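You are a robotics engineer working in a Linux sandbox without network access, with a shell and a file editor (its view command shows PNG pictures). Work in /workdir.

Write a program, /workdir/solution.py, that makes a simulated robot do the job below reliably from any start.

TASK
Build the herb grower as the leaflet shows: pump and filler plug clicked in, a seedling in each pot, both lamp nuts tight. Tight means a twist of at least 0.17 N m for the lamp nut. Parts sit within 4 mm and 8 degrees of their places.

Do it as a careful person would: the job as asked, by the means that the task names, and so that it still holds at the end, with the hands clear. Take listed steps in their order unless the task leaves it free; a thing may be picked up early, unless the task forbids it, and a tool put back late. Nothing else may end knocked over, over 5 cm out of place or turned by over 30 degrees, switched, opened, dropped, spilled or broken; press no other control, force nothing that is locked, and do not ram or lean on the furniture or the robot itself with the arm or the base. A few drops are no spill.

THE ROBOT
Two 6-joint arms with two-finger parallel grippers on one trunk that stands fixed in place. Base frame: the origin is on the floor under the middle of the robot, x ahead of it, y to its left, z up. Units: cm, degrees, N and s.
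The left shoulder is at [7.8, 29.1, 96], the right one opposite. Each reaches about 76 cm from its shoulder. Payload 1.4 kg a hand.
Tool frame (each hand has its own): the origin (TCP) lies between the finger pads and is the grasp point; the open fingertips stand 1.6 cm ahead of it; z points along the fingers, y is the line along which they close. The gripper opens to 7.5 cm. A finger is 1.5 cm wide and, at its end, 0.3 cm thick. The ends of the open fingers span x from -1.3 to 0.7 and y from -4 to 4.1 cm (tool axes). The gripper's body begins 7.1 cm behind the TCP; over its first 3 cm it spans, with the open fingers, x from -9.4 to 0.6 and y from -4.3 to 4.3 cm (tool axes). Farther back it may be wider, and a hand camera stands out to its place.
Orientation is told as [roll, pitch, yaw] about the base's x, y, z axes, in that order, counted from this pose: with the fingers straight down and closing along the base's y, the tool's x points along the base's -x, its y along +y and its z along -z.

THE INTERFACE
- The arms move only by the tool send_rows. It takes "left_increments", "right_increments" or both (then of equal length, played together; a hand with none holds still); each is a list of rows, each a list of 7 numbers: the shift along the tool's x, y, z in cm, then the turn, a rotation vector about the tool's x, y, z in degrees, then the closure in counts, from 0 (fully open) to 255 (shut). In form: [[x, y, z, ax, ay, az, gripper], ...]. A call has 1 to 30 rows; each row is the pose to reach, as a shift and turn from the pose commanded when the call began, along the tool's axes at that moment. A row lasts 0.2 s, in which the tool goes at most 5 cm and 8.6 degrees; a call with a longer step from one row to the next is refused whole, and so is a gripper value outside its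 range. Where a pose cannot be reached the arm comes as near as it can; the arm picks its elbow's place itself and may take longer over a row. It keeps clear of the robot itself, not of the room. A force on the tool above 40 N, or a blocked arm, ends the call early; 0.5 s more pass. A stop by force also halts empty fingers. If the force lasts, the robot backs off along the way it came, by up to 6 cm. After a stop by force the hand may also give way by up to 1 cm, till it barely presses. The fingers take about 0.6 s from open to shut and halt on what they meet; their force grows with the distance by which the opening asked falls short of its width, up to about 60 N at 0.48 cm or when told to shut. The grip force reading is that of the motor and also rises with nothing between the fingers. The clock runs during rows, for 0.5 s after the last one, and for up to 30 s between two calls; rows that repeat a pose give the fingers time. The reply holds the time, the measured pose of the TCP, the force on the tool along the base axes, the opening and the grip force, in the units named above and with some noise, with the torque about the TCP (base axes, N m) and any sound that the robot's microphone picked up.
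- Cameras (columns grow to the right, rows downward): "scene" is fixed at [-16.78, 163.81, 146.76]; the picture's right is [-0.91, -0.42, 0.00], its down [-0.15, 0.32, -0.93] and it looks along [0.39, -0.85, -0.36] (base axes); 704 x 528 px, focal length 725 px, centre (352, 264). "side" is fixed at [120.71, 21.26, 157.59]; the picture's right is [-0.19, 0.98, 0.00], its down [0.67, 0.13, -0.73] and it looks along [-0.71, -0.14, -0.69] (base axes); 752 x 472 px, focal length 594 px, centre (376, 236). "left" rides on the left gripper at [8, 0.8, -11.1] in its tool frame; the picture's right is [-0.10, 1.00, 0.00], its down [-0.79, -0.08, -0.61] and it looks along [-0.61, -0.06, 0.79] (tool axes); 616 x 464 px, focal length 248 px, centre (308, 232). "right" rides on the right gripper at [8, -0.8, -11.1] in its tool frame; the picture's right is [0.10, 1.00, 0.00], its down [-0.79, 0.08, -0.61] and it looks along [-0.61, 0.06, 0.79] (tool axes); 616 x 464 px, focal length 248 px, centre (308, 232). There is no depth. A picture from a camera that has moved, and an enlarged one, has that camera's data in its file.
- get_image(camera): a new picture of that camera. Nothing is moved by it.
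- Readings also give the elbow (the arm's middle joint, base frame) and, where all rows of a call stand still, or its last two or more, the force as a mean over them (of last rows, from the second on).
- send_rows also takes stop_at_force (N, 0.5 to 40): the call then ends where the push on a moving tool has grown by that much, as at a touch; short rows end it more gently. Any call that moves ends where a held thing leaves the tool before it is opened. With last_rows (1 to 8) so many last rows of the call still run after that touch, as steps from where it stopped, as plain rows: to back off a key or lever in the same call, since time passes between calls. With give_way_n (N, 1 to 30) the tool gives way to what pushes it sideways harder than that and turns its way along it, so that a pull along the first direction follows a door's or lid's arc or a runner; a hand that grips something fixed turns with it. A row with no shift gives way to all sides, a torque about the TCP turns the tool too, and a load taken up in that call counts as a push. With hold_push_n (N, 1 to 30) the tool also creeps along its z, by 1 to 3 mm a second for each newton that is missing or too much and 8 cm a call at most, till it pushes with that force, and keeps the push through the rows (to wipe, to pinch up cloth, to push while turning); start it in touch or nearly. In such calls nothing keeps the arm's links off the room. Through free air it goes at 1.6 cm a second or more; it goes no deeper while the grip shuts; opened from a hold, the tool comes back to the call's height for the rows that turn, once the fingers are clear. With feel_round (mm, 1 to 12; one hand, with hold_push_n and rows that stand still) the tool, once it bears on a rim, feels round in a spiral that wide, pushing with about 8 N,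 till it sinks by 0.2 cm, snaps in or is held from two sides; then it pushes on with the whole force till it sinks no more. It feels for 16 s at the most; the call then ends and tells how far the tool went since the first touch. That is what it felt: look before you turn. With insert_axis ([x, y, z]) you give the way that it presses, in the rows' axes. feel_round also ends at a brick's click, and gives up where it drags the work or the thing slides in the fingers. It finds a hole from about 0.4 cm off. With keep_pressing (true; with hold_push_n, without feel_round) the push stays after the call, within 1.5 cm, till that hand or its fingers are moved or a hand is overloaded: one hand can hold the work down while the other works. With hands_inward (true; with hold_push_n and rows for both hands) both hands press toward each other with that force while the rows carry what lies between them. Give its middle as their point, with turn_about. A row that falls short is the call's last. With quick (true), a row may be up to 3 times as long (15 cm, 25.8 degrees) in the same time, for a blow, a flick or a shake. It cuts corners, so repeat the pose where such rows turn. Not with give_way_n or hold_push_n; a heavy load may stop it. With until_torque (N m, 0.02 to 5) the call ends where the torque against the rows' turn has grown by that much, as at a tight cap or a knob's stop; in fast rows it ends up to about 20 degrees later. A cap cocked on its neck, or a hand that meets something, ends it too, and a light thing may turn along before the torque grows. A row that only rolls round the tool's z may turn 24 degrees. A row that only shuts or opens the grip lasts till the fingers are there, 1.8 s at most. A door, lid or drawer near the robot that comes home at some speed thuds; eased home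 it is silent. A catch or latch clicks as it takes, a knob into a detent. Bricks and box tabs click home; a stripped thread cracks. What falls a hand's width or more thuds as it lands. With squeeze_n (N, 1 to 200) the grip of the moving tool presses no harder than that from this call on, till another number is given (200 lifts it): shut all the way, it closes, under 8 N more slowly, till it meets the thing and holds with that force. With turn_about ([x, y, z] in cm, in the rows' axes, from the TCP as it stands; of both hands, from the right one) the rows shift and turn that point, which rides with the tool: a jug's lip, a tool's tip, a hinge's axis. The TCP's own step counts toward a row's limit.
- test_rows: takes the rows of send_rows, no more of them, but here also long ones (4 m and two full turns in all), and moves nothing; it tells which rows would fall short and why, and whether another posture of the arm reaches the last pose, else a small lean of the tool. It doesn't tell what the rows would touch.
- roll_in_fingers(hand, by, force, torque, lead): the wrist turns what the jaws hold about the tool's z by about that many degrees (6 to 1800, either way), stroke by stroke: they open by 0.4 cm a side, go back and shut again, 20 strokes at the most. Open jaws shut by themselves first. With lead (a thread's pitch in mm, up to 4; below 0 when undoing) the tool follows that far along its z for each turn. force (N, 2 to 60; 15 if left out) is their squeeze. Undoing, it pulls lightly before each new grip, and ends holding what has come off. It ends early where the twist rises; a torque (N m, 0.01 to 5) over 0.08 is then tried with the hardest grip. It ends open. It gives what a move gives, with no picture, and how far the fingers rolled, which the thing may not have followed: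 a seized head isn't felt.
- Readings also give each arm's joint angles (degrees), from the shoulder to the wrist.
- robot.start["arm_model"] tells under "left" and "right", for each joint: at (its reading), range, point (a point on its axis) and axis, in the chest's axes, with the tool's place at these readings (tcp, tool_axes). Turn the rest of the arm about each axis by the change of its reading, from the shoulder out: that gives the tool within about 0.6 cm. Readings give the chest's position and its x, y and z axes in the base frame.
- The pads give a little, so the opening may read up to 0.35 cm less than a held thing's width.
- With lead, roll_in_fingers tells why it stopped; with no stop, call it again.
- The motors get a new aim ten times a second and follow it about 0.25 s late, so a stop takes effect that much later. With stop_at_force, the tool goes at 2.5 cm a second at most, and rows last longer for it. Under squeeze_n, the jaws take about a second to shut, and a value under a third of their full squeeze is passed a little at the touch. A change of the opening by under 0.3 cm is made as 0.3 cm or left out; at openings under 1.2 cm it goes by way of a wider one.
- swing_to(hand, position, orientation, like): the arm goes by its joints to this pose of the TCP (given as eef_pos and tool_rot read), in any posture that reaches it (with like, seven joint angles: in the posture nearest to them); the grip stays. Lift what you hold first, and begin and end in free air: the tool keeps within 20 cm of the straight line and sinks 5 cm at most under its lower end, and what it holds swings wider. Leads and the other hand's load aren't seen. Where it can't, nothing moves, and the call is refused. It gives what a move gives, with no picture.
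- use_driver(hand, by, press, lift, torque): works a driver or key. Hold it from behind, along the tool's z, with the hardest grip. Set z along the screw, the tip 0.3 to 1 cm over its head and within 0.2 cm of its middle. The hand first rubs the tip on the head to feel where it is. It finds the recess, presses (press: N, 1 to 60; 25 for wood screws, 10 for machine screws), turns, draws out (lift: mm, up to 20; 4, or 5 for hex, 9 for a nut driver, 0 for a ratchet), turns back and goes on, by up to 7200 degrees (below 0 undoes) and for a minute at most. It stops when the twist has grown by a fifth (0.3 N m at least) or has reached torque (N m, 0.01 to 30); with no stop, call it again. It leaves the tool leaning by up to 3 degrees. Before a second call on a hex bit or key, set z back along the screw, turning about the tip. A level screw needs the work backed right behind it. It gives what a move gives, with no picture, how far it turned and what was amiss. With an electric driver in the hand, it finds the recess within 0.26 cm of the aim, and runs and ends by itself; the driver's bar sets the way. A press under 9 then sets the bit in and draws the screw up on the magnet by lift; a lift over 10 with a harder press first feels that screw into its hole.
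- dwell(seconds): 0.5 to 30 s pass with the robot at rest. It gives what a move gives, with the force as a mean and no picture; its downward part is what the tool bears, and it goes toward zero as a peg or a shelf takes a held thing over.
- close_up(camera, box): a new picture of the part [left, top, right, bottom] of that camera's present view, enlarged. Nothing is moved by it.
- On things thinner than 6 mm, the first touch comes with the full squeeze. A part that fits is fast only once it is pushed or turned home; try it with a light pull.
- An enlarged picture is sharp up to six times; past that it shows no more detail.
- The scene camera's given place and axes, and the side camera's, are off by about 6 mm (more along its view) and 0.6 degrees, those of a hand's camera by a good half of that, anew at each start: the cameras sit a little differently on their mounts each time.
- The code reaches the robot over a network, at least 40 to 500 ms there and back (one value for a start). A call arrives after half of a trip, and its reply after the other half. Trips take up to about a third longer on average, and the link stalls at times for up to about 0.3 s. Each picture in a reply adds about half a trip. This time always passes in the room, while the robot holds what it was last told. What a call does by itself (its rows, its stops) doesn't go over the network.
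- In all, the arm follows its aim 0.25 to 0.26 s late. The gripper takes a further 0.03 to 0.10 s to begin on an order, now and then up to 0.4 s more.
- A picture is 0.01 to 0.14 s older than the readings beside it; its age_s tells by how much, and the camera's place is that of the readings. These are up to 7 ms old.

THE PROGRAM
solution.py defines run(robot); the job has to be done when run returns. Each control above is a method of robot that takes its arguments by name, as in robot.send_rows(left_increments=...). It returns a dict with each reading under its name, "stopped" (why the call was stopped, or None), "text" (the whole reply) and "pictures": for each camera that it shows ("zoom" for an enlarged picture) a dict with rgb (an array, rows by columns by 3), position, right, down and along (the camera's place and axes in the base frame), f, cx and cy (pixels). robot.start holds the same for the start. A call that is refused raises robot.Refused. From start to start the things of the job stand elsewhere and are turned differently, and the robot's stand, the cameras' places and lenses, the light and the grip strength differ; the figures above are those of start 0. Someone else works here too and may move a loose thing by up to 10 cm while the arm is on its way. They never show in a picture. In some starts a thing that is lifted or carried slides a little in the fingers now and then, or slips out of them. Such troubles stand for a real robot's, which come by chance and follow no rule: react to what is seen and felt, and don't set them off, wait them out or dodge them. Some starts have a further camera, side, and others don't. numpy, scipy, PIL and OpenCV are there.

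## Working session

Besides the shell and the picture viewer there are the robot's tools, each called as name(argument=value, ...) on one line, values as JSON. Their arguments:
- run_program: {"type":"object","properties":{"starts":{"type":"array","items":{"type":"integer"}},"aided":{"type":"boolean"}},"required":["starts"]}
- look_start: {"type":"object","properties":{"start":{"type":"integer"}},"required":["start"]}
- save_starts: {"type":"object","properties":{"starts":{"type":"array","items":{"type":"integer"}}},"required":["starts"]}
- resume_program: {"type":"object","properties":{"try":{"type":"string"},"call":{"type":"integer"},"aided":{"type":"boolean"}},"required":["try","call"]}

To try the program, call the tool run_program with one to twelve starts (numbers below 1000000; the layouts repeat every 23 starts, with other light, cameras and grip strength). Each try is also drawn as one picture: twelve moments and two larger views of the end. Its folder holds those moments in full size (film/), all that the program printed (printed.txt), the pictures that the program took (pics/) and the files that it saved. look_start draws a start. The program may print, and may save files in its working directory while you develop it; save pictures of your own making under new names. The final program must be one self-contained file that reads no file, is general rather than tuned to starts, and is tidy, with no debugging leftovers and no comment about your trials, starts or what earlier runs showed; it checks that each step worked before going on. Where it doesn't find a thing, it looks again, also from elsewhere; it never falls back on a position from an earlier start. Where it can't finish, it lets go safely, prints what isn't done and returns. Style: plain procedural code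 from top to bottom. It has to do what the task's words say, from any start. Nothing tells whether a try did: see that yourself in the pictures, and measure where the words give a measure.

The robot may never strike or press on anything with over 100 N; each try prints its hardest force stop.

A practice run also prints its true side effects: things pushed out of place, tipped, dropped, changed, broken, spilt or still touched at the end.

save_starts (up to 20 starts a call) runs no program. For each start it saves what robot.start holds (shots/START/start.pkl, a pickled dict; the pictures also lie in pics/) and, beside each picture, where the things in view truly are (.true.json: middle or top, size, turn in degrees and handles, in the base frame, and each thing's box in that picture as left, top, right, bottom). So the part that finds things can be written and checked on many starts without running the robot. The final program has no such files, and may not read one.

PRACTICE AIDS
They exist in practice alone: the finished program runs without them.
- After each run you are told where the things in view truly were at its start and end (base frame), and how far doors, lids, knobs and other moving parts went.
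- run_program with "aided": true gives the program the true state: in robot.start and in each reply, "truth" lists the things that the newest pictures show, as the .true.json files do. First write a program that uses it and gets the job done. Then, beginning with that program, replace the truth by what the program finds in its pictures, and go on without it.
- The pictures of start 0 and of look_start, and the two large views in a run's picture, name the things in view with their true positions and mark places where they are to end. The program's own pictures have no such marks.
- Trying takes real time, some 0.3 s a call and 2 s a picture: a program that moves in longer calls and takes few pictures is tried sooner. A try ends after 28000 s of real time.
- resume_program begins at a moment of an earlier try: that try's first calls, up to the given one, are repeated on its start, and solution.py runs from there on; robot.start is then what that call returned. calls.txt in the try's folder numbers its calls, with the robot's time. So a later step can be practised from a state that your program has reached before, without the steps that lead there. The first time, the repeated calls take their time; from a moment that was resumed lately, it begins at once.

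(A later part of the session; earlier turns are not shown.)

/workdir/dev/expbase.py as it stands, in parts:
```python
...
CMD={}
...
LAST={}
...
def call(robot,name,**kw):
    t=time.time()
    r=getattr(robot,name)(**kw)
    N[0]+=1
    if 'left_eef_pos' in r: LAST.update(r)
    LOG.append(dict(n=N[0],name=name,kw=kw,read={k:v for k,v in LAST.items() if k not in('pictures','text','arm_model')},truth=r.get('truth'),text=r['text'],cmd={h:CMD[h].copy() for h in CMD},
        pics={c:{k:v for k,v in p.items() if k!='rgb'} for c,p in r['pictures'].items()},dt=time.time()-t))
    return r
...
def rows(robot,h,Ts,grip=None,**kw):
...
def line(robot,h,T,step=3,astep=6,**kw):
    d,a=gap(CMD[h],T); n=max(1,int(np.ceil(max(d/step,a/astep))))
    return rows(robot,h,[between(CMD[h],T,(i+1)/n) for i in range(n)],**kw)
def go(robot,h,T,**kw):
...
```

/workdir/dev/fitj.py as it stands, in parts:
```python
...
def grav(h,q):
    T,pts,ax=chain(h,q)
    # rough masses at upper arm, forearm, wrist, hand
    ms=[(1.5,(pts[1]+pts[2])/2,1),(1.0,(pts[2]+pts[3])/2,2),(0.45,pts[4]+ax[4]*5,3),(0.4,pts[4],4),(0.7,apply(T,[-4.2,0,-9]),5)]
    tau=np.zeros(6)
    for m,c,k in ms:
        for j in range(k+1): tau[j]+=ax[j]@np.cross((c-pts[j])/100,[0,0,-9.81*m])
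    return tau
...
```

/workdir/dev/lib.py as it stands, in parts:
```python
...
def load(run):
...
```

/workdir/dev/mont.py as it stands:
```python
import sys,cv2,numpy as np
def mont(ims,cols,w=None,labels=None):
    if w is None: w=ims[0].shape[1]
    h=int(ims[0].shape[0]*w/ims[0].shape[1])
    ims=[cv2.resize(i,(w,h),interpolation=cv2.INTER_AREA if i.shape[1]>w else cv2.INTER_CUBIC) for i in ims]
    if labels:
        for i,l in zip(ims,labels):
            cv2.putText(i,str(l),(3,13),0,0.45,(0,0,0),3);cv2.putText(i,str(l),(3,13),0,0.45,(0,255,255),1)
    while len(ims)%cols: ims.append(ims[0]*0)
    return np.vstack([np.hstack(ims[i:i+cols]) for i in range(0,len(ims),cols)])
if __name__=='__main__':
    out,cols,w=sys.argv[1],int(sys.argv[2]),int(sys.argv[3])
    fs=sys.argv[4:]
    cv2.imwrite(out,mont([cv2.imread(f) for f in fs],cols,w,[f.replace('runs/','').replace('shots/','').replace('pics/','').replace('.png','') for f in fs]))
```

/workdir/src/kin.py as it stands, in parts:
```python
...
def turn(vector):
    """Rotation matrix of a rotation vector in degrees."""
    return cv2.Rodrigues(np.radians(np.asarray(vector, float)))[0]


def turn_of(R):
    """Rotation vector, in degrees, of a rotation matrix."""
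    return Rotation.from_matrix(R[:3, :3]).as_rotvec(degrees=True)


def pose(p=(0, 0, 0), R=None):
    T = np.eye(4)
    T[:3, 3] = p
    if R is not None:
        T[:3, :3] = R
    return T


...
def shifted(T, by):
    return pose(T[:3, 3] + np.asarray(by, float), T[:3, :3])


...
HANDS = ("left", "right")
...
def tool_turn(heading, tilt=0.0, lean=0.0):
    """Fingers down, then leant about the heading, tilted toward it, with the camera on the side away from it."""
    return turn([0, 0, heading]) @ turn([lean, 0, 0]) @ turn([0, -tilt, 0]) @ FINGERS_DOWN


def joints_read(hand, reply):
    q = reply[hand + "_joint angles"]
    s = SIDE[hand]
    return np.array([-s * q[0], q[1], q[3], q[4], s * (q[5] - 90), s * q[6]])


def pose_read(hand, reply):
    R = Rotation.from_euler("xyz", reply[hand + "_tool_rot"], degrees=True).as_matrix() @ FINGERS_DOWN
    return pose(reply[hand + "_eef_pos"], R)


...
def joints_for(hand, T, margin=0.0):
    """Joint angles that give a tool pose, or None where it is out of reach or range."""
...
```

```bash
cd /workdir; cat src/fit.py dev/expbase.py dev/shapes0.py dev/lib.py
```

```text
# ---------------------------------------------------------------- fitting shapes to pictures

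def project(view, points):
    """Pixel places and depths of points in a view."""
    C = view["eye"]["T"]
    local = (points - C[:3, 3]) @ C[:3, :3]
    depth = np.maximum(local[..., 2], 0.3)
    return view["f"] * local[..., :2] / depth[..., None] + view["centre"], local[..., 2]


def rays_of(view, pixels):
    flat = (pixels - view["centre"]) / view["f"]
    return unit(np.c_[flat, np.ones(len(flat))]) @ view["eye"]["T"][:3, :3].T


def in_picture(view, pixels, depth, border=3):
    height, width = view["lab"].shape[:2]
    return (depth > 2) & np.all((pixels > border) & (pixels < np.array([width, height]) - 1 - border), axis=-1)


def sample(image, pixels):
    pixels = pixels.astype(np.float32)
    return cv2.remap(image, pixels[..., 0], pixels[..., 1], cv2.INTER_LINEAR, borderMode=cv2.BORDER_REPLICATE)


def outline(body, view, scene):
    """Points on the edges of a body that a view should show, with the colours expected on both sides."""
    origin = view["eye"]["T"][:3, 3]
    eye = apply(inv(body["T"]), origin)
    a, b, left, right = body["shape"]["edges"].transpose(1, 0, 2)
    sees_left, sees_right = ((eye - a) * left).sum(1) > 0, ((eye - a) * right).sum(1) > 0
    shown = (sees_left != sees_right) | (sees_left & ((left * right).sum(1) < 0.5))
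    a, b = a[shown], b[shown]
    spacing = np.maximum(4 * np.linalg.norm((a + b) / 2 - eye, axis=1) / view["f"], 0.05 + body["shape"]["radius"] / 80)
    local, which = along_edges(a, b, spacing)
    points = apply(body["T"], local)
    pixels, depth = project(view, points)
    keep = in_picture(view, pixels, depth)
    if keep.sum() < 6:
        return None
    local, points, pixels, depth, which = local[keep], points[keep], pixels[keep], depth[keep], which[keep]
    tangent = unit(project(view, points + 0.01 * unit(b - a)[which] @ body["T"][:3, :3].T)[0] - pixels)
    normal = tangent[:, ::-1] * [1, -1]
    scale = view["f"] / depth
    aside = np.maximum(1.2, 0.05 * scale)[:, None] * normal
    bodies = [body] + [other for other in scene if other is not body] + view["arms"]
    met, who, colour = [v.reshape(5, -1) for v in
                        cast(origin, rays_of(view, np.vstack([pixels + k * aside for k in (0, -1, 1, -3, 3)])), bodies)]
    distance = np.linalg.norm(points - origin, axis=1)
    covered = (who > 0) & (met < distance - 0.3) & (who >= len(bodies) - len(view["arms"]))
    keep = (met[0] > distance - 0.15) & ~covered.any(0) & (who[1:3] == 0).any(0)
    keep &= (colour[1] != colour[2]) | ~np.isin(colour[1], (BLACK, BROWN))
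    if keep.sum() < 6:
        return None
    return dict(body=body, view=view, local=local[keep], pixels=pixels[keep], normal=normal[keep], scale=scale[keep],
                colours=colour[1:3, keep].T, own=(who[1:3, keep] == 0).T)


def search_edges(line, reach):
    """Look across an outline, `reach` cm to either side, for the three likeliest edges at each point."""
    step = np.maximum(0.6, reach * line["scale"] / 14)
    steps = np.arange(-17, 18)
    across = line["pixels"][:, None] + (step[:, None] * steps)[..., None] * line["normal"][:, None]
    sideways = (line["normal"][:, ::-1] * [1, -1] * np.maximum(1.2, 0.04 * line["scale"])[:, None])[:, None]
    lab = sum(sample(line["view"]["lab"], across + k * sideways).astype(np.float32) for k in (-1, 0, 1)) / 3
    slope = np.linalg.norm((lab[:, 2:] - lab[:, :-2]) * [1, 1.5, 1], axis=2)
    before, here, after = slope[:, 1:-3], slope[:, 2:-2], slope[:, 3:-1]
    place = (steps[3:-3] + np.clip(0.5 * (after - before) / np.maximum(2 * here - before - after, 1e-3), -0.5, 0.5))
    place *= step[:, None]
    score = here ** 2 / (here ** 2 + 12.0 ** 2) * (here >= before) * (here > after) * (here > 4)
    score *= np.abs(place) < (reach * line["scale"] + 2)[:, None]
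    score *= colour_agreement(line, lab)
    best = np.argsort(-score, axis=1)[:, :3]
    line["found"], line["score"] = np.take_along_axis(place, best, 1), np.take_along_axis(score, best, 1)


def fit(views, loose, scene, reaches=(0.6, 0.25, 0.1), steady=False):
    """Move bodies, and within their doubt the cameras, till the outlines lie on the edges in the pictures.

    `loose` pairs each body with how far it may be from where it is believed to be: cm and degrees, base axes.
    Each body is given the number of outline points in view and the share of them that found an edge."""
    eyes = list({id(view["eye"]): view["eye"] for view in views}.values())
    things = [body for body, _ in loose] + eyes
    slot = {id(thing): slice(6 * i, 6 * i + 6) for i, thing in enumerate(things)}
    pivots = [body["shape"]["middle"] for body, _ in loose] + [np.zeros(3)] * len(eyes)
    doubts = [doubt for _, doubt in loose] + [(1e-3, 1e-3) if steady else eye["doubt"] for eye in eyes]
    firmness = np.concatenate([np.repeat(doubt, 6 // len(doubt)) for doubt in doubts]) ** -2.0
    moved = np.zeros(len(firmness))
    lines = []
    for reach in reaches:
        lines = [line for view in views for body, _ in loose for line in [outline(body, view, scene)] if line]
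        for line in lines:
            search_edges(line, reach)
        for width in np.array([0.7, 0.5, 0.35, 0.25, 0.2]) * reach:
            H, g = np.diag(firmness), -firmness * moved
            for line in lines:
                body, view = line["body"], line["view"]
                C = view["eye"]["T"]
                points = apply(body["T"], line["local"])
                pixels, depth = project(view, points)
                misses = line["found"] - ((pixels - line["pixels"]) * line["normal"]).sum(1)[:, None]
                trust = line["score"] / (1 + misses ** 2 / (1 + (1.5 * width * line["scale"][:, None]) ** 2)) ** 2
                pick = np.arange(len(trust)), trust.argmax(1)
                noise = np.hypot(0.6, 0.03 * line["scale"])
                line["good"] = (np.abs(misses[pick]) < 2 * noise) & (line["score"][pick] > 0.08)
                weight = trust[pick] / (2 * noise) ** 2
                pull = np.c_[view["f"] * line["normal"], -((pixels - view["centre"]) * line["normal"]).sum(1)]
                pull = pull / np.maximum(depth, 1)[:, None] @ C[:3, :3].T
                J = np.c_[pull, np.radians(np.cross(points - apply(body["T"], body["shape"]["middle"]), pull)),
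                          -pull, -np.radians(np.cross(points - C[:3, 3], pull))]
                k = np.r_[slot[id(body)], slot[id(view["eye"])]]
                H[np.ix_(k, k)] += J.T @ (J * weight[:, None])
                g[k] += J.T @ (weight * misses[pick])
            change = np.linalg.solve(H, g)
            moved += change
            for thing, pivot, step in zip(things, pivots, change.reshape(-1, 6)):
                thing["T"] = shifted(about(apply(thing["T"], pivot), step[3:]) @ thing["T"], step[:3])
    for body, _ in loose:
        good = np.concatenate([line["good"] for line in lines if line["body"] is body] + [[False]])
        body["seen"], body["match"] = len(good) - 1, good.mean()
    return lines

import pickle, time
LOG=[]
CMD={}
GRIP={'left':0,'right':0}
LAST={}
N=[0]
def call(robot,name,**kw):
    t=time.time()
    r=getattr(robot,name)(**kw)
    N[0]+=1
    if 'left_eef_pos' in r: LAST.update(r)
    LOG.append(dict(n=N[0],name=name,kw=kw,read={k:v for k,v in LAST.items() if k not in('pictures','text','arm_model')},truth=r.get('truth'),text=r['text'],cmd={h:CMD[h].copy() for h in CMD},
        pics={c:{k:v for k,v in p.items() if k!='rgb'} for c,p in r['pictures'].items()},dt=time.time()-t))
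    return r
def init(robot):
    LAST.update(robot.start)
    for h in HANDS: CMD[h]=pose_read(h,robot.start)
def rows(robot,h,Ts,grip=None,**kw):
    if grip is not None: GRIP[h]=grip
    for i in range(0,len(Ts),30):
        out=[]
        for T in Ts[i:i+30]:
            D=inv(CMD[h])@T
            out.append([float(v) for v in (*D[:3,3],*turn_of(D),GRIP[h])])
        CMD[h]=Ts[i:i+30][-1]
        r=call(robot,'send_rows',**{h+'_increments':out},**kw)
        if r['stopped']:
            print('STOPPED',r['stopped']); CMD[h]=pose_read(h,r); break
    return r
def line(robot,h,T,step=3,astep=6,**kw):
    d,a=gap(CMD[h],T); n=max(1,int(np.ceil(max(d/step,a/astep))))
    return rows(robot,h,[between(CMD[h],T,(i+1)/n) for i in range(n)],**kw)
def go(robot,h,T,**kw):
    q0,q1=joints_for(h,CMD[h],-5),joints_for(h,T,2)
    if q1 is None: print('unreachable',T[:3,3]); return None
    n=1
    while True:
        Ts=[chain(h,q0+(q1-q0)*i/n)[0] for i in range(n+1)]
        if all(gap(a,b)[0]<4 and gap(a,b)[1]<8 for a,b in zip(Ts,Ts[1:])): break
        n+=1
    return rows(robot,h,Ts[1:],**kw)
def zoom_at(robot,cam,P,rad):
    p=robot.start['pictures'][cam]; H,W=p['rgb'].shape[:2]
    if cam in HANDS:
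        X=inv(pose_read(cam,robot.start))@pose(p['position'],np.array([p['right'],p['down'],p['along']]).T)
        C=pose_read(cam,LAST)@X
    else: C=pose(p['position'],np.array([p['right'],p['down'],p['along']]).T)
    c=apply(inv(C),P); u,v=p['f']*c[0]/c[2]+p['cx'],p['f']*c[1]/c[2]+p['cy']
    hh=min(H/2,max(H/12,p['f']*rad/c[2])); ww=hh*W/H
    u=np.clip(u,ww,W-ww); v=np.clip(v,hh,H-hh)
    return call(robot,'close_up',camera=cam,box=[int(u-ww),int(v-hh),int(u+ww),int(v+hh)])
def run(robot):
    np.set_printoptions(precision=2,suppress=True,linewidth=200)
    init(robot)
    try: main(robot)
    finally: pickle.dump(LOG,open('log.pkl','wb'))
D0=dict(tl=13.9,tw=5.0,th=6.0,wall=0.25,tb=0.25,sx=15.2,so=1.22,si=0.75,sh=5.6,ro=1.78,ri=1.45,rh=1.05,
 dl=13.9,dw=5.0,dt=0.3,lip=0.7,lin=0.4,h1=5.2,h2=10.6,hr=1.92,nr=1.5,ni=1.02,nh=2.4,
 pb=1.35,pt=1.8,ph=3.2,pr=2.25,pH=4.3,pi=1.7,
 sb=0.95,sm=1.5,smh=2.7,st=1.5,sH=4.5,
 ur=1.4,uh=2.6,ur2=1.2,uh2=4.0,un=0.4,uH=4.5,
 fs=0.95,fh=0.6,fr=1.48,fH=1.8,
 kr=1.2,kh=1.2,ki=0.3,
 ow=0.7,ol=14.8,osr=0.3,oL=17.2,
 bl=16.8,bw=1.9,bh=1.4,bx=15.2,br=0.42,gl=11.0,gw=0.8,gh=1.6)
def shapes(D):
    class o: pass
    o.__dict__; d=type('d',(),D)
    return dict(
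    tank=shape(solid(block(d.tl,d.tw,0,d.th,bevel=d.tb),WHITE,[hollow(block(d.tl-d.wall,d.tw-d.wall,0.25,d.th),True)]),
        *[solid(block(d.so,d.so,0,d.sh,x=x),WHITE,[hollow(block(d.si,d.si,2,d.sh,x=x),True)]) for x in(-d.sx,d.sx)],
        solid(lathe((d.ro,0.25),(d.ro,d.rh)),GREEN,[hollow(lathe((d.ri,0.25),(d.ri,d.rh)))])),
    deck=shape(solid(block(d.dl,d.dw,0,d.dt),GREEN,[hollow(lathe((d.hr,0),(d.hr,d.dt),x=x)) for x in(-d.h2,-d.h1,d.h1,d.h2)]),
        solid(block(d.dl-d.lin,d.dw-d.lin,-d.lip,0),GREEN,[hollow(block(d.dl-.7,d.dw-.7,-d.lip,0))]),
        solid(lathe((d.nr,d.dt),(d.nr,d.nh)),GREEN,[hollow(lathe((d.ni,d.dt),(d.ni,d.nh)))])),
    pot=shape(solid(lathe((d.pb,0),(d.pt,d.ph)),BLACK),solid(lathe((d.pr,d.ph),(d.pr,d.pH)),BLACK,[hollow(lathe((d.pi,d.ph),(d.pi,d.pH)))])),
    seedling=shape(solid(lathe((d.sb,0),(d.sm,d.smh),(d.st,d.sH)),BROWN)),
    pump=shape(solid(lathe((d.ur,0),(d.ur,d.uh)),BLACK),solid(lathe((d.ur2,d.uh),(d.ur2,d.uh2)),BLACK),solid(lathe((d.un,d.uh2),(d.un,d.uH)),BLUE)),
    plug=shape(solid(lathe((d.fs,0),(d.fs,d.fh)),BLUE),solid(lathe((d.fr,d.fh),(d.fr,d.fH)),BLUE)),
    nut=shape(solid(lathe((d.kr,0),(d.kr,d.kh)),GREEN,[hollow(lathe((d.ki,0),(d.ki,d.kh)))])),
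    post=shape(solid(block(d.ow,d.ow,0,d.ol),METAL),solid(lathe((d.osr,d.ol),(d.osr,d.oL)),METAL)),
    bar=shape(solid(block(d.bl,d.bw,0,d.bh),WHITE,[hollow(lathe((d.br,0),(d.br,d.bh),x=x)) for x in(-d.bx,d.bx)]),solid(block(d.gl,d.gw,d.bh,d.gh),GREEN)))
def colour_agreement(line,lab): return 1
import sys,json,glob,pickle,os
sys.path.insert(0,'/workdir/src'); sys.path.insert(0,'/workdir/dev')
from kin import *
from mont import mont
np.set_printoptions(precision=2,suppress=True,linewidth=200)
def load(run):
    run=glob.glob(f'/workdir/runs/{run:03d}_*')[0] if isinstance(run,int) else run
    L=pickle.load(open(run+'/log.pkl','rb'))
    fs=[f for f in sorted(glob.glob(run+'/pics/*.png')) if not os.path.basename(f).startswith('000')]
    P=[l for l in L if l['pics']]
    assert len(fs)==len(P),(len(fs),len(P))
    out=[]
    for f,l in zip(fs,P):
        p=dict(list(l['pics'].values())[0]); p['file']=f; p['cam']=l['kw']['camera']; p['read']=l['read']; p['truth']=l['truth']; p['n']=l['n'];p['cmd']=l['cmd']
        p['C']=pose(p['position'],Rotation.from_matrix(np.array([p['right'],p['down'],p['along']]).T).as_matrix())
        out.append(p)
    return L,out
def proj(p,X,C=None):
    c=apply(inv(p['C'] if C is None else C),X)
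    return np.stack([p['f']*c[...,0]/c[...,2]+p['cx']-0.5,p['f']*c[...,1]/c[...,2]+p['cy']-0.5],-1)
def rectify(p,T,ur,vr,s=20,C=None,gamma=1,grid=1,im=None):
    u,v=np.meshgrid(np.arange(ur[0],ur[1],1/s),np.arange(vr[0],vr[1],1/s))
    uv=proj(p,apply(T,np.stack([u,v,u*0],-1)),C).astype(np.float32)
    if im is None: im=cv2.imread(p['file'])
    o=cv2.remap(im,uv[...,0],uv[...,1],cv2.INTER_CUBIC)
    o=(255*(o/255.)**gamma).astype(np.uint8)
    g=o.copy()
    if grid:
      for a in np.arange(np.ceil(ur[0]/grid)*grid,ur[1],grid):
        x=int(round((a-ur[0])*s)); cv2.line(g,(x,0),(x,9999),(0,0,255) if abs(a)<1e-6 else (255,255,0),1); cv2.putText(o,'%g'%a,(x+1,10),0,0.33,(0,0,255),1)
      for a in np.arange(np.ceil(vr[0]/grid)*grid,vr[1],grid):
        y=int(round((a-vr[0])*s)); cv2.line(g,(0,y),(9999,y),(0,0,255) if abs(a)<1e-6 else (255,255,0),1); cv2.putText(o,'%g'%a,(1,y-1),0,0.33,(0,0,255),1)
    return cv2.addWeighted(o,0.72,g,0.28,0)
def use(*fs):
    import __main__
    for f in fs: exec(compile(open('/workdir/'+f).read(),f,'exec'),__main__.__dict__)
def toview(p,eye=None):
    return dict(lab=cv2.cvtColor(cv2.GaussianBlur(cv2.imread(p['file']),(0,0),0.7),cv2.COLOR_BGR2Lab),f=p['f'],centre=np.array([p['cx'],p['cy']])-0.5,eye=eye or dict(T=p['C'].copy(),doubt=(1,1)),arms=[],p=p)
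def draw(view,lines,s=1,project=None):
    import __main__
    im=cv2.resize(cv2.cvtColor(view['lab'],cv2.COLOR_Lab2BGR),None,fx=s,fy=s,interpolation=cv2.INTER_CUBIC)
    for l in lines:
        if l['view'] is view:
            px=(__main__.project(view,apply(l['body']['T'],l['local']))[0]+0.5)*s-0.5
            for q,g in zip(px,l.get('good',np.ones(len(px)))): cv2.circle(im,(int(q[0]*16),int(q[1]*16)),10,(255,255,0) if g else (0,0,255),-1,cv2.LINE_AA,4)
    return im
```

View /workdir/start0/pics/000_side.png

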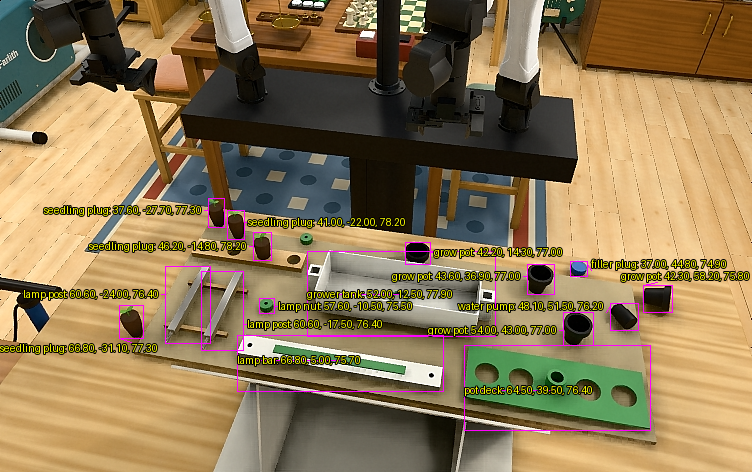

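View /workdir/start0/pics/000_scene.png

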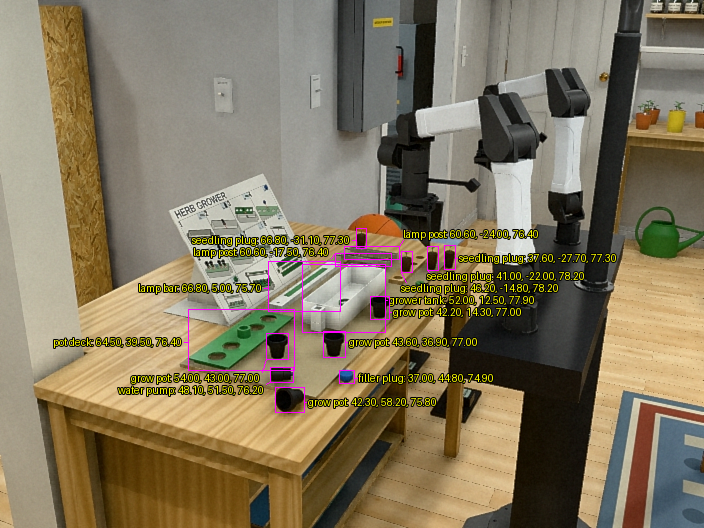

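```bash
cd /workdir; cat dev/sfm.py dev/pba3.py dev/fitj.py; cat dev/e2.py; cat shots/0/pics/*side.true.json | head -c 1500
```

```text
from lib import *
from scipy.sparse import coo_matrix
from scipy.sparse.csgraph import connected_components
import scipy.sparse as sp, scipy.sparse.linalg as spl
def feats(P):
    sift=cv2.SIFT_create(2500,contrastThreshold=0.02)
    for h in HANDS:
        ims=np.array([cv2.imread(p['file']) for p in P if p['cam']==h][:30])
        m=(np.median(ims.max(3),0)<70)&(np.percentile(ims.max(3),85,axis=0)<110); m[:190]=0
        m=~(cv2.dilate(m.astype(np.uint8),np.ones((15,15)))>0)
        for p in P:
            if p['cam']==h:
                mm=m.copy()
                if p['read'][h+'_grip_width']<7.3: mm[185:,200:420]=0
                k,d=sift.detectAndCompute(cv2.imread(p['file'],0),mm.astype(np.uint8))
                p['uv']=np.array([q.pt for q in k])-0.25; d=np.sqrt(d/d.sum(1,keepdims=True)); p['d']=d
                p['ray']=np.c_[(p['uv']+0.5-[p['cx'],p['cy']])/p['f'],np.ones(len(k))]
def match(P,Cs,tol,ransac):
    off=np.cumsum([0]+[len(p['uv']) for p in P]); E=[]
    for i,a in enumerate(P):
        for j in range(i):
            b=P[j]; S=a['d']@b['d'].T
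            k=S.argmax(1); s1=S[np.arange(len(k)),k]; mutual=S.argmax(0)[k]==np.arange(len(k)); S[np.arange(len(k)),k]=0; s2=S.max(1)
            ok=mutual&((1-s1)<0.62*(1-s2))
            ia=np.where(ok)[0]; ib=k[ok]
            ra=unit(a['ray'][ia])@Cs[i][:3,:3].T; rb=unit(b['ray'][ib])@Cs[j][:3,:3].T
            t=unit(Cs[j][:3,3]-Cs[i][:3,3]); e=np.abs((unit(np.cross(t,ra))*rb).sum(1))
            ok=e<tol; ia,ib=ia[ok],ib[ok]
            if len(ia)<(15 if ransac else 4): continue
            if ransac:
                _,m=cv2.findEssentialMat(a['ray'][ia,:2],b['ray'][ib,:2],np.eye(3),cv2.RANSAC,0.99,1/250)
                if m is None or m.sum()<14: continue
                m=m.ravel()>0; ia,ib=ia[m],ib[m]
            E.append(np.c_[ia+off[i],ib+off[j]])
    E=np.vstack(E); n,lab=connected_components(coo_matrix((np.ones(len(E)),(E[:,0],E[:,1])),shape=(off[-1],)*2),directed=False)
    cam=np.repeat(np.arange(len(P)),np.diff(off)); ray=np.vstack([p['ray'] for p in P])
    ok=np.bincount(lab)[lab]>=3
    return cam[ok],np.unique(lab[ok],return_inverse=True)[1],ray[ok]
def tri(Cs,cam,pt,ray):
    Cs=np.array(Cs); d=unit(np.einsum('nij,nj->ni',Cs[cam,:3,:3],ray)); o=Cs[cam,:3,3]; w=np.ones(len(d))
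    M=np.eye(3)-d[:,:,None]*d[:,None]
    for it in range(5):
        A=np.zeros((pt.max()+1,3,3)); b=np.zeros((pt.max()+1,3))
        np.add.at(A,pt,M*w[:,None,None]); np.add.at(b,pt,np.einsum('nij,nj->ni',M,o)*w[:,None])
        X=np.linalg.solve(A+1e-9*np.eye(3),b[...,None])[...,0]
        e=np.linalg.norm(unit(X[pt]-o)-d,axis=1); w=1/(e+0.01)
    return X,e
def skew(v):
    S=np.zeros(v.shape[:-1]+(3,3)); S[...,0,1]=-v[...,2];S[...,0,2]=v[...,1];S[...,1,0]=v[...,2];S[...,1,2]=-v[...,0];S[...,2,0]=-v[...,1];S[...,2,1]=v[...,0]; return S
def ba(Cs,C0,X,cam,pt,ray,scales):
    Cs=np.array(Cs); n=len(Cs)
    for sc in scales:
        R=Cs[cam,:3,:3]; c=np.einsum('nji,nj->ni',R,X[pt]-Cs[cam,:3,3]); z=np.maximum(c[:,2],3)
        r=(c[:,:2]/z[:,None]-ray[:,:2])*247.5; e=np.linalg.norm(r,axis=1); w=(c[:,2]>3)/(1+(e/sc)**2)
        D=np.zeros((len(c),2,3)); D[:,0,0]=D[:,1,1]=247.5/z; D[:,:,2]=-247.5*c[:,:2]/z[:,None]**2
        Jx=D@R.transpose(0,2,1); Jc=np.concatenate([-D,D@skew(c)],2)
        J=np.concatenate([Jc,Jx],2)*w[:,None,None]
        col=np.concatenate([cam[:,None]*6+np.arange(6),6*n+pt[:,None]*3+np.arange(3)],1)
        Jm=coo_matrix((J.ravel(),(np.repeat(np.arange(2*len(c)),9),np.repeat(col,2,0).ravel())),shape=(2*len(c),6*n+3*len(X))).tocsr()
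        pr=np.r_[np.tile([.05]*3+[1]*3,n)**2,np.full(3*len(X),1e-4)]
        d0=np.r_[np.concatenate([np.r_[(inv(a)@b)[:3,3],np.radians(turn_of(inv(a)@b))] for a,b in zip(Cs,C0)]),np.zeros(3*len(X))]
        H=(Jm.T@Jm+sp.diags(pr)).tocsc()
        g=-Jm.T@(r*w[:,None]).ravel()+pr*d0
        V=np.zeros((len(X),3,3)); np.add.at(V,pt,J[:,:,6:].transpose(0,2,1)@J[:,:,6:]); V+=1e-4*np.eye(3)
        Vi=sp.bsr_matrix((np.linalg.inv(V),np.arange(len(X)),np.arange(len(X)+1))).tocsr()
        W=H[:6*n,6*n:].tocsr(); Y=W@Vi
        dc=np.linalg.solve((H[:6*n,:6*n]-Y@W.T).toarray(),g[:6*n]-Y@g[6*n:])
        dx=np.r_[dc,Vi@(g[6*n:]-W.T@dc)]
        for i in range(n): Cs[i]=Cs[i]@pose(dx[6*i:6*i+3],turn(np.degrees(dx[6*i+3:6*i+6])))
        X=X+dx[6*n:].reshape(-1,3)
    return Cs,X,e
if __name__=='__main__':
  for run in sys.argv[1:]:
    L,P=load(run); P=[p for p in P if p['f']<250]
    feats(P); C0=[p['C'] for p in P]; Cs=C0
    for tol,rs,sc in ((0.12,True,[20,20,10,10,5,5,3,2,2,1,1,1]),(0.005,False,[2,1,1,.7,.7,.7])):
        cam,pt,ray=match(P,Cs,tol,rs); X,e=tri(Cs,cam,pt,ray)
        ok=e<tol*2; ok&=np.bincount(pt,ok)[pt]>=3; cam,ray=cam[ok],ray[ok]; u,pt=np.unique(pt[ok],return_inverse=True); X=X[u]
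        Cs,X,e=ba(Cs,C0,X,cam,pt,ray,sc)
        print(run,len(X),len(e),np.median(e),np.sort(np.bincount(cam[e<1],minlength=len(P)))[:10])
    pickle.dump(dict(Cs=Cs,X=X,cam=cam,pt=pt,ray=ray,e=e),open(run+'/sfm.pkl','wb'))
from fitj import *
from sfm import tri,skew,coo_matrix,sp
def pba(run):
    P,XM,S=prep(run); cam,pt,ray=S['cam'],S['pt'],S['ray']; n=len(P)
    ok=S['e']<1.5; ok&=np.bincount(pt,ok)[pt]>=4; cam,ray=cam[ok],ray[ok]; pt=np.unique(pt[ok],return_inverse=True)[1]
    K=84; G=2*K+4
    x=np.zeros(G+6*n); sig=np.r_[np.tile([4]*6+[.1]*3+[.5]*3+[.3]*6+[.3]*6+[.3]*6+[MODE[0]]*12+[MODE[1]]*18+[MODE[2]]*12+[MODE[3]]*6+[MODE[4]]*6,2),[1e-5]*4,np.full(6*n,0.15)]
    def cams(x):
        Cs=[];A=np.zeros((n,6,len(x)))
        for i,p in enumerate(P):
            h=p['cam']; o=HANDS.index(h)*K; y=x[o:o+K]; sg=np.tanh(p['tau']/0.1)*[0,0,0,0,1,0]
            qq=np.radians(p['q']-[0,20,90,45,0,0])
            T,pts,ax=chain(h,p['q']+y[:6]+y[6:12]*p['tau']+y[12:18]*p['dir']+y[24:30]*sg+x[G+6*i:][:6]+y[60:66]*np.sin(qq)+y[66:72]*(np.cos(qq)-1))
            links=[np.array([1.,0,0]),UP,unit(pts[2]-pts[1]),unit(pts[3]-pts[2]),unit(pts[4]-pts[3]),ax[4]]
            W=np.array([w for j in range(6) for w in (links[j],np.cross(ax[j],links[j]))]); Wp=np.repeat(pts,2,0)
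            U=np.array([w for j in range(6) for w in (links[j],np.cross(ax[j],links[j]),ax[j])])
            for j in range(5,-1,-1): T=about(pts[j],y[30+2*j:32+2*j]@W[2*j:2*j+2])@T
            T=shifted(T,y[42:60]@U+y[72:75]); T=about(T[:3,3],y[75:78])@T; T=about(pts[3],y[78:81])@about(pts[4],y[81:84])@T
            C=T@XM[h]@pose(y[18:21],turn(y[21:24])); Cs.append(C); R=C[:3,:3]
            tw=lambda ax,pts:np.radians(np.r_[R.T@np.cross(ax,C[:3,3]-pts).T,R.T@ax.T])
            Jq=tw(ax,pts)
            A[i,:,o:o+6]=Jq;A[i,:,o+6:o+12]=Jq*p['tau'];A[i,:,o+12:o+18]=Jq*p['dir'];A[i,:,o+24:o+30]=Jq*sg;A[i,:,G+6*i:G+6*i+6]=Jq
            A[i,:,o+18:o+24]=np.diag([1,1,1]+[np.pi/180]*3); A[i,:,o+30:o+42]=tw(W,Wp); A[i,:3,o+42:o+60]=R.T@U.T
            A[i,:,o+60:o+66]=Jq*np.sin(qq);A[i,:,o+66:o+72]=Jq*(np.cos(qq)-1); A[i,:3,o+72:o+75]=R.T; A[i,:,o+75:o+78]=tw(np.eye(3),T[:3,3]); A[i,:,o+78:o+81]=tw(np.eye(3),pts[3]); A[i,:,o+81:o+84]=tw(np.eye(3),pts[4])
        B=np.zeros((4,len(x))); B[:,2*K:G]=np.eye(4)
        return np.array(Cs),np.r_[A.reshape(6*n,-1),B]
    X,e=tri(cams(x)[0],cam,pt,ray)
    for it,sc in enumerate([20,20,10,10,5,5,3,2,2,1,1,1,.7,.7,.7,.7,.7,.7]):
        Cs,A=cams(x); k=x[2*K:G]; r2=(ray[:,:2]**2).sum(1,keepdims=True)
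        if it<10: X,_=tri(Cs,cam,pt,ray)
        R=Cs[cam,:3,:3]; c=np.einsum('nji,nj->ni',R,X[pt]-Cs[cam,:3,3]); z=np.maximum(c[:,2],3)
        r=(c[:,:2]/z[:,None]-ray[:,:2]*(1+k[0]+k[1]*r2)-k[2:])*247.5; e=np.linalg.norm(r,axis=1); w=(c[:,2]>3)/(1+(e/sc)**2)/(0.5*sc)
        D=np.zeros((len(c),2,3)); D[:,0,0]=D[:,1,1]=247.5/z; D[:,:,2]=-247.5*c[:,:2]/z[:,None]**2
        Jk=-247.5*np.concatenate([np.stack([ray[:,:2],ray[:,:2]*r2],2),np.tile(np.eye(2),(len(c),1,1))],2)*(it>9)
        J=np.concatenate([-D,D@skew(c),Jk,D@R.transpose(0,2,1)],2)*w[:,None,None]; m=6*n+4
        col=np.concatenate([cam[:,None]*6+np.arange(6),cam[:,None]*0+6*n+np.arange(4),m+pt[:,None]*3+np.arange(3)],1)
        Jm=coo_matrix((J.ravel(),(np.repeat(np.arange(2*len(c)),13),np.repeat(col,2,0).ravel())),shape=(2*len(c),m+3*len(X))).tocsr()
        H=(Jm.T@Jm).tocsc(); g=-Jm.T@(r*w[:,None]).ravel()
        V=np.zeros((len(X),3,3)); np.add.at(V,pt,J[:,:,10:].transpose(0,2,1)@J[:,:,10:]); V+=1e-6*np.eye(3)
        Vi=sp.bsr_matrix((np.linalg.inv(V),np.arange(len(X)),np.arange(len(X)+1))).tocsr()
        W=H[:m,m:].tocsr(); Y=W@Vi; Hs=A.T@(H[:m,:m]-Y@W.T).toarray()@A+np.diag(sig**-2.)
        dx=np.linalg.solve(Hs,A.T@(g[:m]-Y@g[m:])-x/sig**2); x+=dx
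        X=X+(Vi@(g[m:]-W.T@(A@dx))).reshape(-1,3)
    sd=np.sqrt(np.diag(np.linalg.inv(Hs)))
    tab=X[(np.abs(X[:,2]-74)<1)&(X[:,0]>32)&(X[:,0]<90)&(np.abs(X[:,1]-5)>48)]
    print(run,np.median(e),'lens f%,k1%,cx,cy',x[2*K:G]*[100,100,247,247],'view noise',x[G:].reshape(-1,6).std(0),'table',len(tab),np.median(tab[:,2]))

    if MODE[5]:
      for i,h in enumerate(HANDS):
        y=x[i*K:][:K]; print(' ',h[0],'off',y[:6],'sag',np.round(y[6:12],3).tolist(),'dir',y[12:18],'sg',y[28].round(2),'mount',y[18:24],'\n     tilt',y[30:42],'\n     shift',y[42:60],'\n     gear',y[60:72],'tcp',y[72:84])
    pickle.dump(dict(Cs=cams(x)[0],X=X,x=x),open(run+'/pba3.pkl','wb'))
e=1e-4
for MODE in ((e,e,e,e,e,0),(2,e,e,e,e,0),(e,.3,e,e,e,0),(e,e,2,e,e,0),(e,e,e,2,e,0),(e,e,e,e,2,0),(1,.1,1,1,1,1)):
    print(MODE); pba('runs/007_start3')
from lib import *
from scipy.optimize import least_squares
def grav(h,q):
    T,pts,ax=chain(h,q)
    # rough masses at upper arm, forearm, wrist, hand
    ms=[(1.5,(pts[1]+pts[2])/2,1),(1.0,(pts[2]+pts[3])/2,2),(0.45,pts[4]+ax[4]*5,3),(0.4,pts[4],4),(0.7,apply(T,[-4.2,0,-9]),5)]
    tau=np.zeros(6)
    for m,c,k in ms:
        for j in range(k+1): tau[j]+=ax[j]@np.cross((c-pts[j])/100,[0,0,-9.81*m])
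    return tau
def prep(run):
    L,P=load(run); P=[p for p in P if p['f']<250]; S=pickle.load(open(run+'/sfm.pkl','rb'))
    X={}
    for h in HANDS:
        Xs=[inv(pose_read(h,p['read']))@p['C'] for p in P if p['cam']==h]
        X[h]=pose(np.mean([x[:3,3] for x in Xs],0),Rotation.from_matrix([x[:3,:3] for x in Xs]).mean().as_matrix())
    prev={}
    for p,C in zip(P,S['Cs']):
        h=p['cam']; p['q']=joints_for(h,p['C']@inv(X[h]),-9); p['tau']=grav(h,p['q']); p['Ct']=C
        p['dir']=np.sign(p['q']-prev.get(h,p['q'])); prev[h]=p['q']
    return P,X,S
if __name__=='__main__':
  import matplotlib; matplotlib.use('Agg')
def main(robot):
    tank=[t for t in robot.start['truth'] if t['name']=='grower tank'][0]
    c=np.array(tank['centre'])
    rng=np.random.default_rng(1)
    for h in HANDS:
        go(robot,h,pose([28,SIDE[h]*48,100],tool_turn(SIDE[h]*30,10)))
    for h in HANDS:
        p=robot.start['pictures'][h]
        X=inv(pose_read(h,robot.start))@pose(p['position'],np.array([p['right'],p['down'],p['along']]).T)
        n=0
        while n<36:
            aim=c+[rng.uniform(-2,14),SIDE[h]*rng.uniform(-8,35),0]
            az=np.degrees(np.arctan2(aim[1]-SIDE[h]*30,aim[0]-6))
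            R=tool_turn(az+rng.uniform(-90,90)*rng.uniform(0.2,1),rng.uniform(-10,65),rng.uniform(-25,25))
            cam=aim-(R@X[:3,:3]@unit([0,-0.35,1]))*rng.uniform(20,38)
            T=pose(cam-R@X[:3,3],R)
            if T[2,3]<91 or T[0,3]>64 or cam[2]<92 or joints_for(h,T,6) is None: continue
            r=go(robot,h,T,grip=0 if n<30 else [60,120,180,230,255,0][n-30])
            call(robot,'get_image',camera=h)
            if n>=29: call(robot,'close_up',camera=h,box=[205,135,411,290])
            n+=1
        go(robot,h,pose([28,SIDE[h]*48,100],tool_turn(SIDE[h]*30,10)))
{"time_s": 0.0, "things": [{"name": "grower tank", "centre": [52.0, 12.5, 77.9], "size": [32.8, 10.0, 6.0], "yaw": -90.0, "tilt": 0, "foot_top_z": [74.9, 80.9], "box": [307, 251, 495, 336]}, {"name": "pot deck", "centre": [64.5, 39.5, 76.4], "size": [27.8, 10.0, 3.1], "yaw": -90.0, "tilt": 0, "foot_top_z": [74.9, 78.0], "box": [464, 345, 650, 430]}, {"name": "grow pot", "centre": [42.3, 58.2, 75.8], "size": [4.6, 4.4, 4.3], "yaw": 177.0, "tilt": 75, "foot_top_z": [72.3, 79.4], "box": [643, 285, 672, 312]}, {"name": "seedling plug", "centre": [41.0, -22.0, 78.2], "size": [3.0, 3.0, 6.7], "yaw": -85.0, "tilt": 0, "foot_top_z": [74.9, 81.6], "box": [227, 210, 244, 239]}, {"name": "grow pot", "centre": [54.0, 43.0, 77.0], "size": [4.6, 4.4, 4.3], "yaw": -90.0, "tilt": 0, "foot_top_z": [74.9, 79.2], "box": [563, 312, 593, 345]}, {"name": "seedling plug", "centre": [46.2, -14.8, 78.2], "size": [3.0, 3.0, 6.7], "yaw": -53.0, "tilt": 0, "foot_top_z": [74.9, 81.6], "box": [253, 232, 271, 260]}, {"name": "grow pot", "centre": [43.6, 36.9, 77.0], "size": [4.6, 4.4, 4.3], "yaw": -158.0, "tilt": 0, "foot_top_z": [74.9, 79.2], "box": [527, 264, 554, 294]}, {"name": "seedling plug", "centre": [37.6, -27.7, 77.3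], "size": [3.0, 3.0, 6.7], "yaw": -103.0, "tilt": 0, "foot_top_z": [74.0, 80.7], "box": [208, 198, 224, 227]}, {"name": "grow pot", "centre": [42.2, 14.3, 77.0], "size": [4.6, 4.4, 4.3], "yaw": -91.0, "tilt": 0, "foot_top_z": [74.9, 79.2], "box": [405, 242, 430, 264]}, {"name": "seed
```

```bash
cd /workdir; cat > dev/barreach.py <<'E'
from lib import *
# minimal lean beta (about the bar's axis) for a grasp at (x,y,z), closing across the width
def minlean(h,p,gs=range(-50,85,5)):
    best=None
    for b in range(0,62,2):
        for head in (90,-90):
            for g in sorted(gs,key=abs):
                R=turn([0,-b,0])@tool_turn(head,g)
                q=joints_for(h,pose(p,R),2)
                if q is not None and q[2]>24: return b,head,g
    return None
for x,z,gs in ((66.8,76.3,range(-30,50,5)),(62,76.3,range(-30,50,5)),(59.5,76.3,range(-30,50,5)),(52,95.3,range(-30,50,5)),(52,95.3,range(-60,95,5)),(57,95.3,range(-30,50,5))):
    print(x,z,[(y,minlean('left',[x,y,z],gs)) for y in range(30,-21,-10)])
E
OMP_NUM_THREADS=1 python dev/barreach.py
```

```text
66.8 76.3 [(30, (18, 90, 10)), (20, (18, -90, 30)), (10, (20, -90, 40)), (0, (28, -90, 40)), (-10, (46, -90, 45)), (-20, None)]
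62 76.3 [(30, (8, 90, 0)), (20, (8, 90, 0)), (10, (8, 90, -25)), (0, (12, -90, 45)), (-10, (26, -90, 45)), (-20, None)]
59.5 76.3 [(30, (2, 90, 0)), (20, (0, -90, 35)), (10, (0, -90, 45)), (0, (6, 90, -30)), (-10, (18, -90, 45)), (-20, (46, -90, 45))]
52 95.3 [(30, (2, 90, 0)), (20, (0, 90, -10)), (10, (0, 90, -15)), (0, (0, 90, -25)), (-10, (10, -90, 45)), (-20, (32, -90, 45))]
52 95.3 [(30, (2, 90, 0)), (20, (0, 90, -10)), (10, (0, 90, -15)), (0, (0, 90, -25)), (-10, (0, -90, 55)), (-20, (0, -90, 75))]
57 95.3 [(30, (10, 90, 0)), (20, (6, 90, -20)), (10, (4, 90, -30)), (0, (10, 90, -30)), (-10, (24, -90, 45)), (-20, (46, -90, 45))]
```

```bash
cd /workdir; cat > dev/track.py <<'E'
from fitj import *
for run in ('runs/007_start0','runs/007_start1','runs/007_start2','runs/007_start3'):
    L=pickle.load(open(run+'/log.pkl','rb'))
    for h in HANDS:
        prev=None; D=[];S=[];Tq=[];E=[]
        for l in L:
            if l['name']=='send_rows' and h+'_increments' in l['kw']:
                qc=joints_for(h,l['cmd'][h],-9); qr=joints_read(h,l['read'])
                if prev is not None: D.append(qr-qc); S.append(np.sign(qc-prev)); Tq.append(grav(h,qc)); E.append(pose_read(h,l['read'])[:3,3]-l['cmd'][h][:3,3])
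                prev=qc
        D,S,Tq,E=map(np.array,(D,S,Tq,E))
        print(run[-1],h[0],'mean',D.mean(0),'sd',D.std(0),'dir',(D*S).mean(0),'pos',E.mean(0),E.std(0))
print(L[5]['text'])
E
OMP_NUM_THREADS=1 python dev/track.py
```

```text
0 l mean [ 0.01 -0.05  0.12 -0.08  0.05  0.01] sd [0.12 0.38 0.44 0.38 0.22 0.27] dir [-0.06 -0.34 -0.35 -0.3  -0.17 -0.2 ] pos [-0.01  0.02 -0.01] [0.07 0.09 0.16]
0 r mean [ 0.02 -0.05  0.14 -0.1  -0.01  0.04] sd [0.15 0.48 0.57 0.42 0.3  0.23] dir [-0.08 -0.42 -0.37 -0.27 -0.25 -0.17] pos [ 0.01  0.   -0.01] [0.1  0.1  0.22]
1 l mean [ 0.02  0.1  -0.04 -0.01  0.09 -0.01] sd [0.16 0.41 0.47 0.39 0.25 0.26] dir [-0.1  -0.35 -0.35 -0.27 -0.18 -0.2 ] pos [ 0.04  0.04 -0.04] [0.11 0.1  0.19]
1 r mean [ 0.01 -0.07  0.3  -0.23 -0.02  0.05] sd [0.21 0.47 0.61 0.44 0.3  0.28] dir [-0.12 -0.38 -0.31 -0.29 -0.24 -0.21] pos [-0.01 -0.01 -0.06] [0.12 0.12 0.2 ]
2 l mean [-0.02 -0.21  0.3  -0.13  0.02  0.09] sd [0.24 0.44 0.6  0.41 0.24 0.29] dir [-0.17 -0.36 -0.45 -0.28 -0.17 -0.23] pos [-0.03 -0.01  0.02] [0.12 0.15 0.18]
2 r mean [-0.07 -0.    0.   -0.06  0.06  0.09] sd [0.19 0.43 0.5  0.34 0.29 0.33] dir [-0.15 -0.35 -0.15 -0.09 -0.25 -0.28] pos [ 0.04 -0.03  0.01] [0.12 0.1  0.23]
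3 l mean [ 0.08 -0.08  0.2  -0.13 -0.04 -0.03] sd [0.17 0.43 0.48 0.33 0.24 0.27] dir [-0.11 -0.37 -0.29 -0.22 -0.19 -0.23] pos [-0.    0.06 -0.03] [0.1  0.12 0.18]
3 r mean [ 0.   -0.01  0.19 -0.09  0.04  0.  ] sd [0.15 0.46 0.48 0.42 0.31 0.26] dir [-0.11 -0.43 -0.38 -0.31 -0.28 -0.2 ] pos [-0.02  0.   -0.08] [0.08 0.11 0.21]
taken
```

```bash
cd /workdir; cat > dev/e4.py <<'E'
import os
def rep(h,tag,T=None):
    T=CMD[h] if T is None else T
    P=pose_read(h,LAST)
    print(tag,'t',LAST['time'],'d',P[:3,3]-T[:3,3],'r',turn_of(P[:3,:3]@T[:3,:3].T).round(1),'F',LAST[h+'_ft_force'],LAST.get(h+'_mean force'),'M',LAST[h+'_moment'],LAST['stopped'] or '')
def main(robot):
    print(os.getcwd(),os.path.exists('/workdir/src'),os.cpu_count())
    t=time.time(); a=np.random.rand(2000,128).astype(np.float32)
    for i in range(20): a@a.T
    print('mm',time.time()-t)
    h='left'
    T=pose([56,30,90],tool_turn(0,30)); go(robot,h,T); rep(h,'arrive')
    for i in range(4): call(robot,'dwell',seconds=0.5); rep(h,'dwell')
    for ax in range(3):
        for s in (.05,.05,.05,.05,-.05,-.05,-.05,-.05):
            rows(robot,h,[shifted(CMD[h],np.eye(3)[ax]*s)]); rep(h,'step %d %.2f'%(ax,(CMD[h]-T)[ax,3]),T)
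    for x in (58,59,60,61):
        U=pose([x,30,90],tool_turn(0,15)); print(joints_for(h,U,-10)); line(robot,h,U); rep(h,'far'); call(robot,'dwell',seconds=1); rep(h,'far')
    h='right'
    T=pose([50,-45,80],tool_turn(-15,25)); go(robot,h,T); rep(h,'arrive')
    U=shifted(T,[0,0,-8]); r=line(robot,h,U,step=.4,stop_at_force=6); print(r['text']); rep(h,'touch')
    T=pose_read(h,LAST); CMD[h]=T
    for i in range(3): call(robot,'dwell',seconds=1); rep(h,'dwell',T)
    for s in (0,-.2,-.2,-.2,0,0,0,-.2,.2,.2,.2,.2,.2,.2,.2,1):
        rows(robot,h,[shifted(CMD[h],[0,0,s])]*3); rep(h,'press %.1f'%(CMD[h]-T)[2,3],T)
    r=rows(robot,h,[CMD[h]]*20,hold_push_n=10,insert_axis=list(map(float,-CMD[h][2,:3]))); print(r['text']); rep(h,'hold',T)
    for i in range(2): call(robot,'dwell',seconds=1); rep(h,'dwell',T)
    rows(robot,h,[shifted(CMD[h],[0,0,3])]*5); rep(h,'up3',T)
E
cat src/kin.py dev/expbase.py dev/e4.py > solution.py
```

```text
(no output)
```

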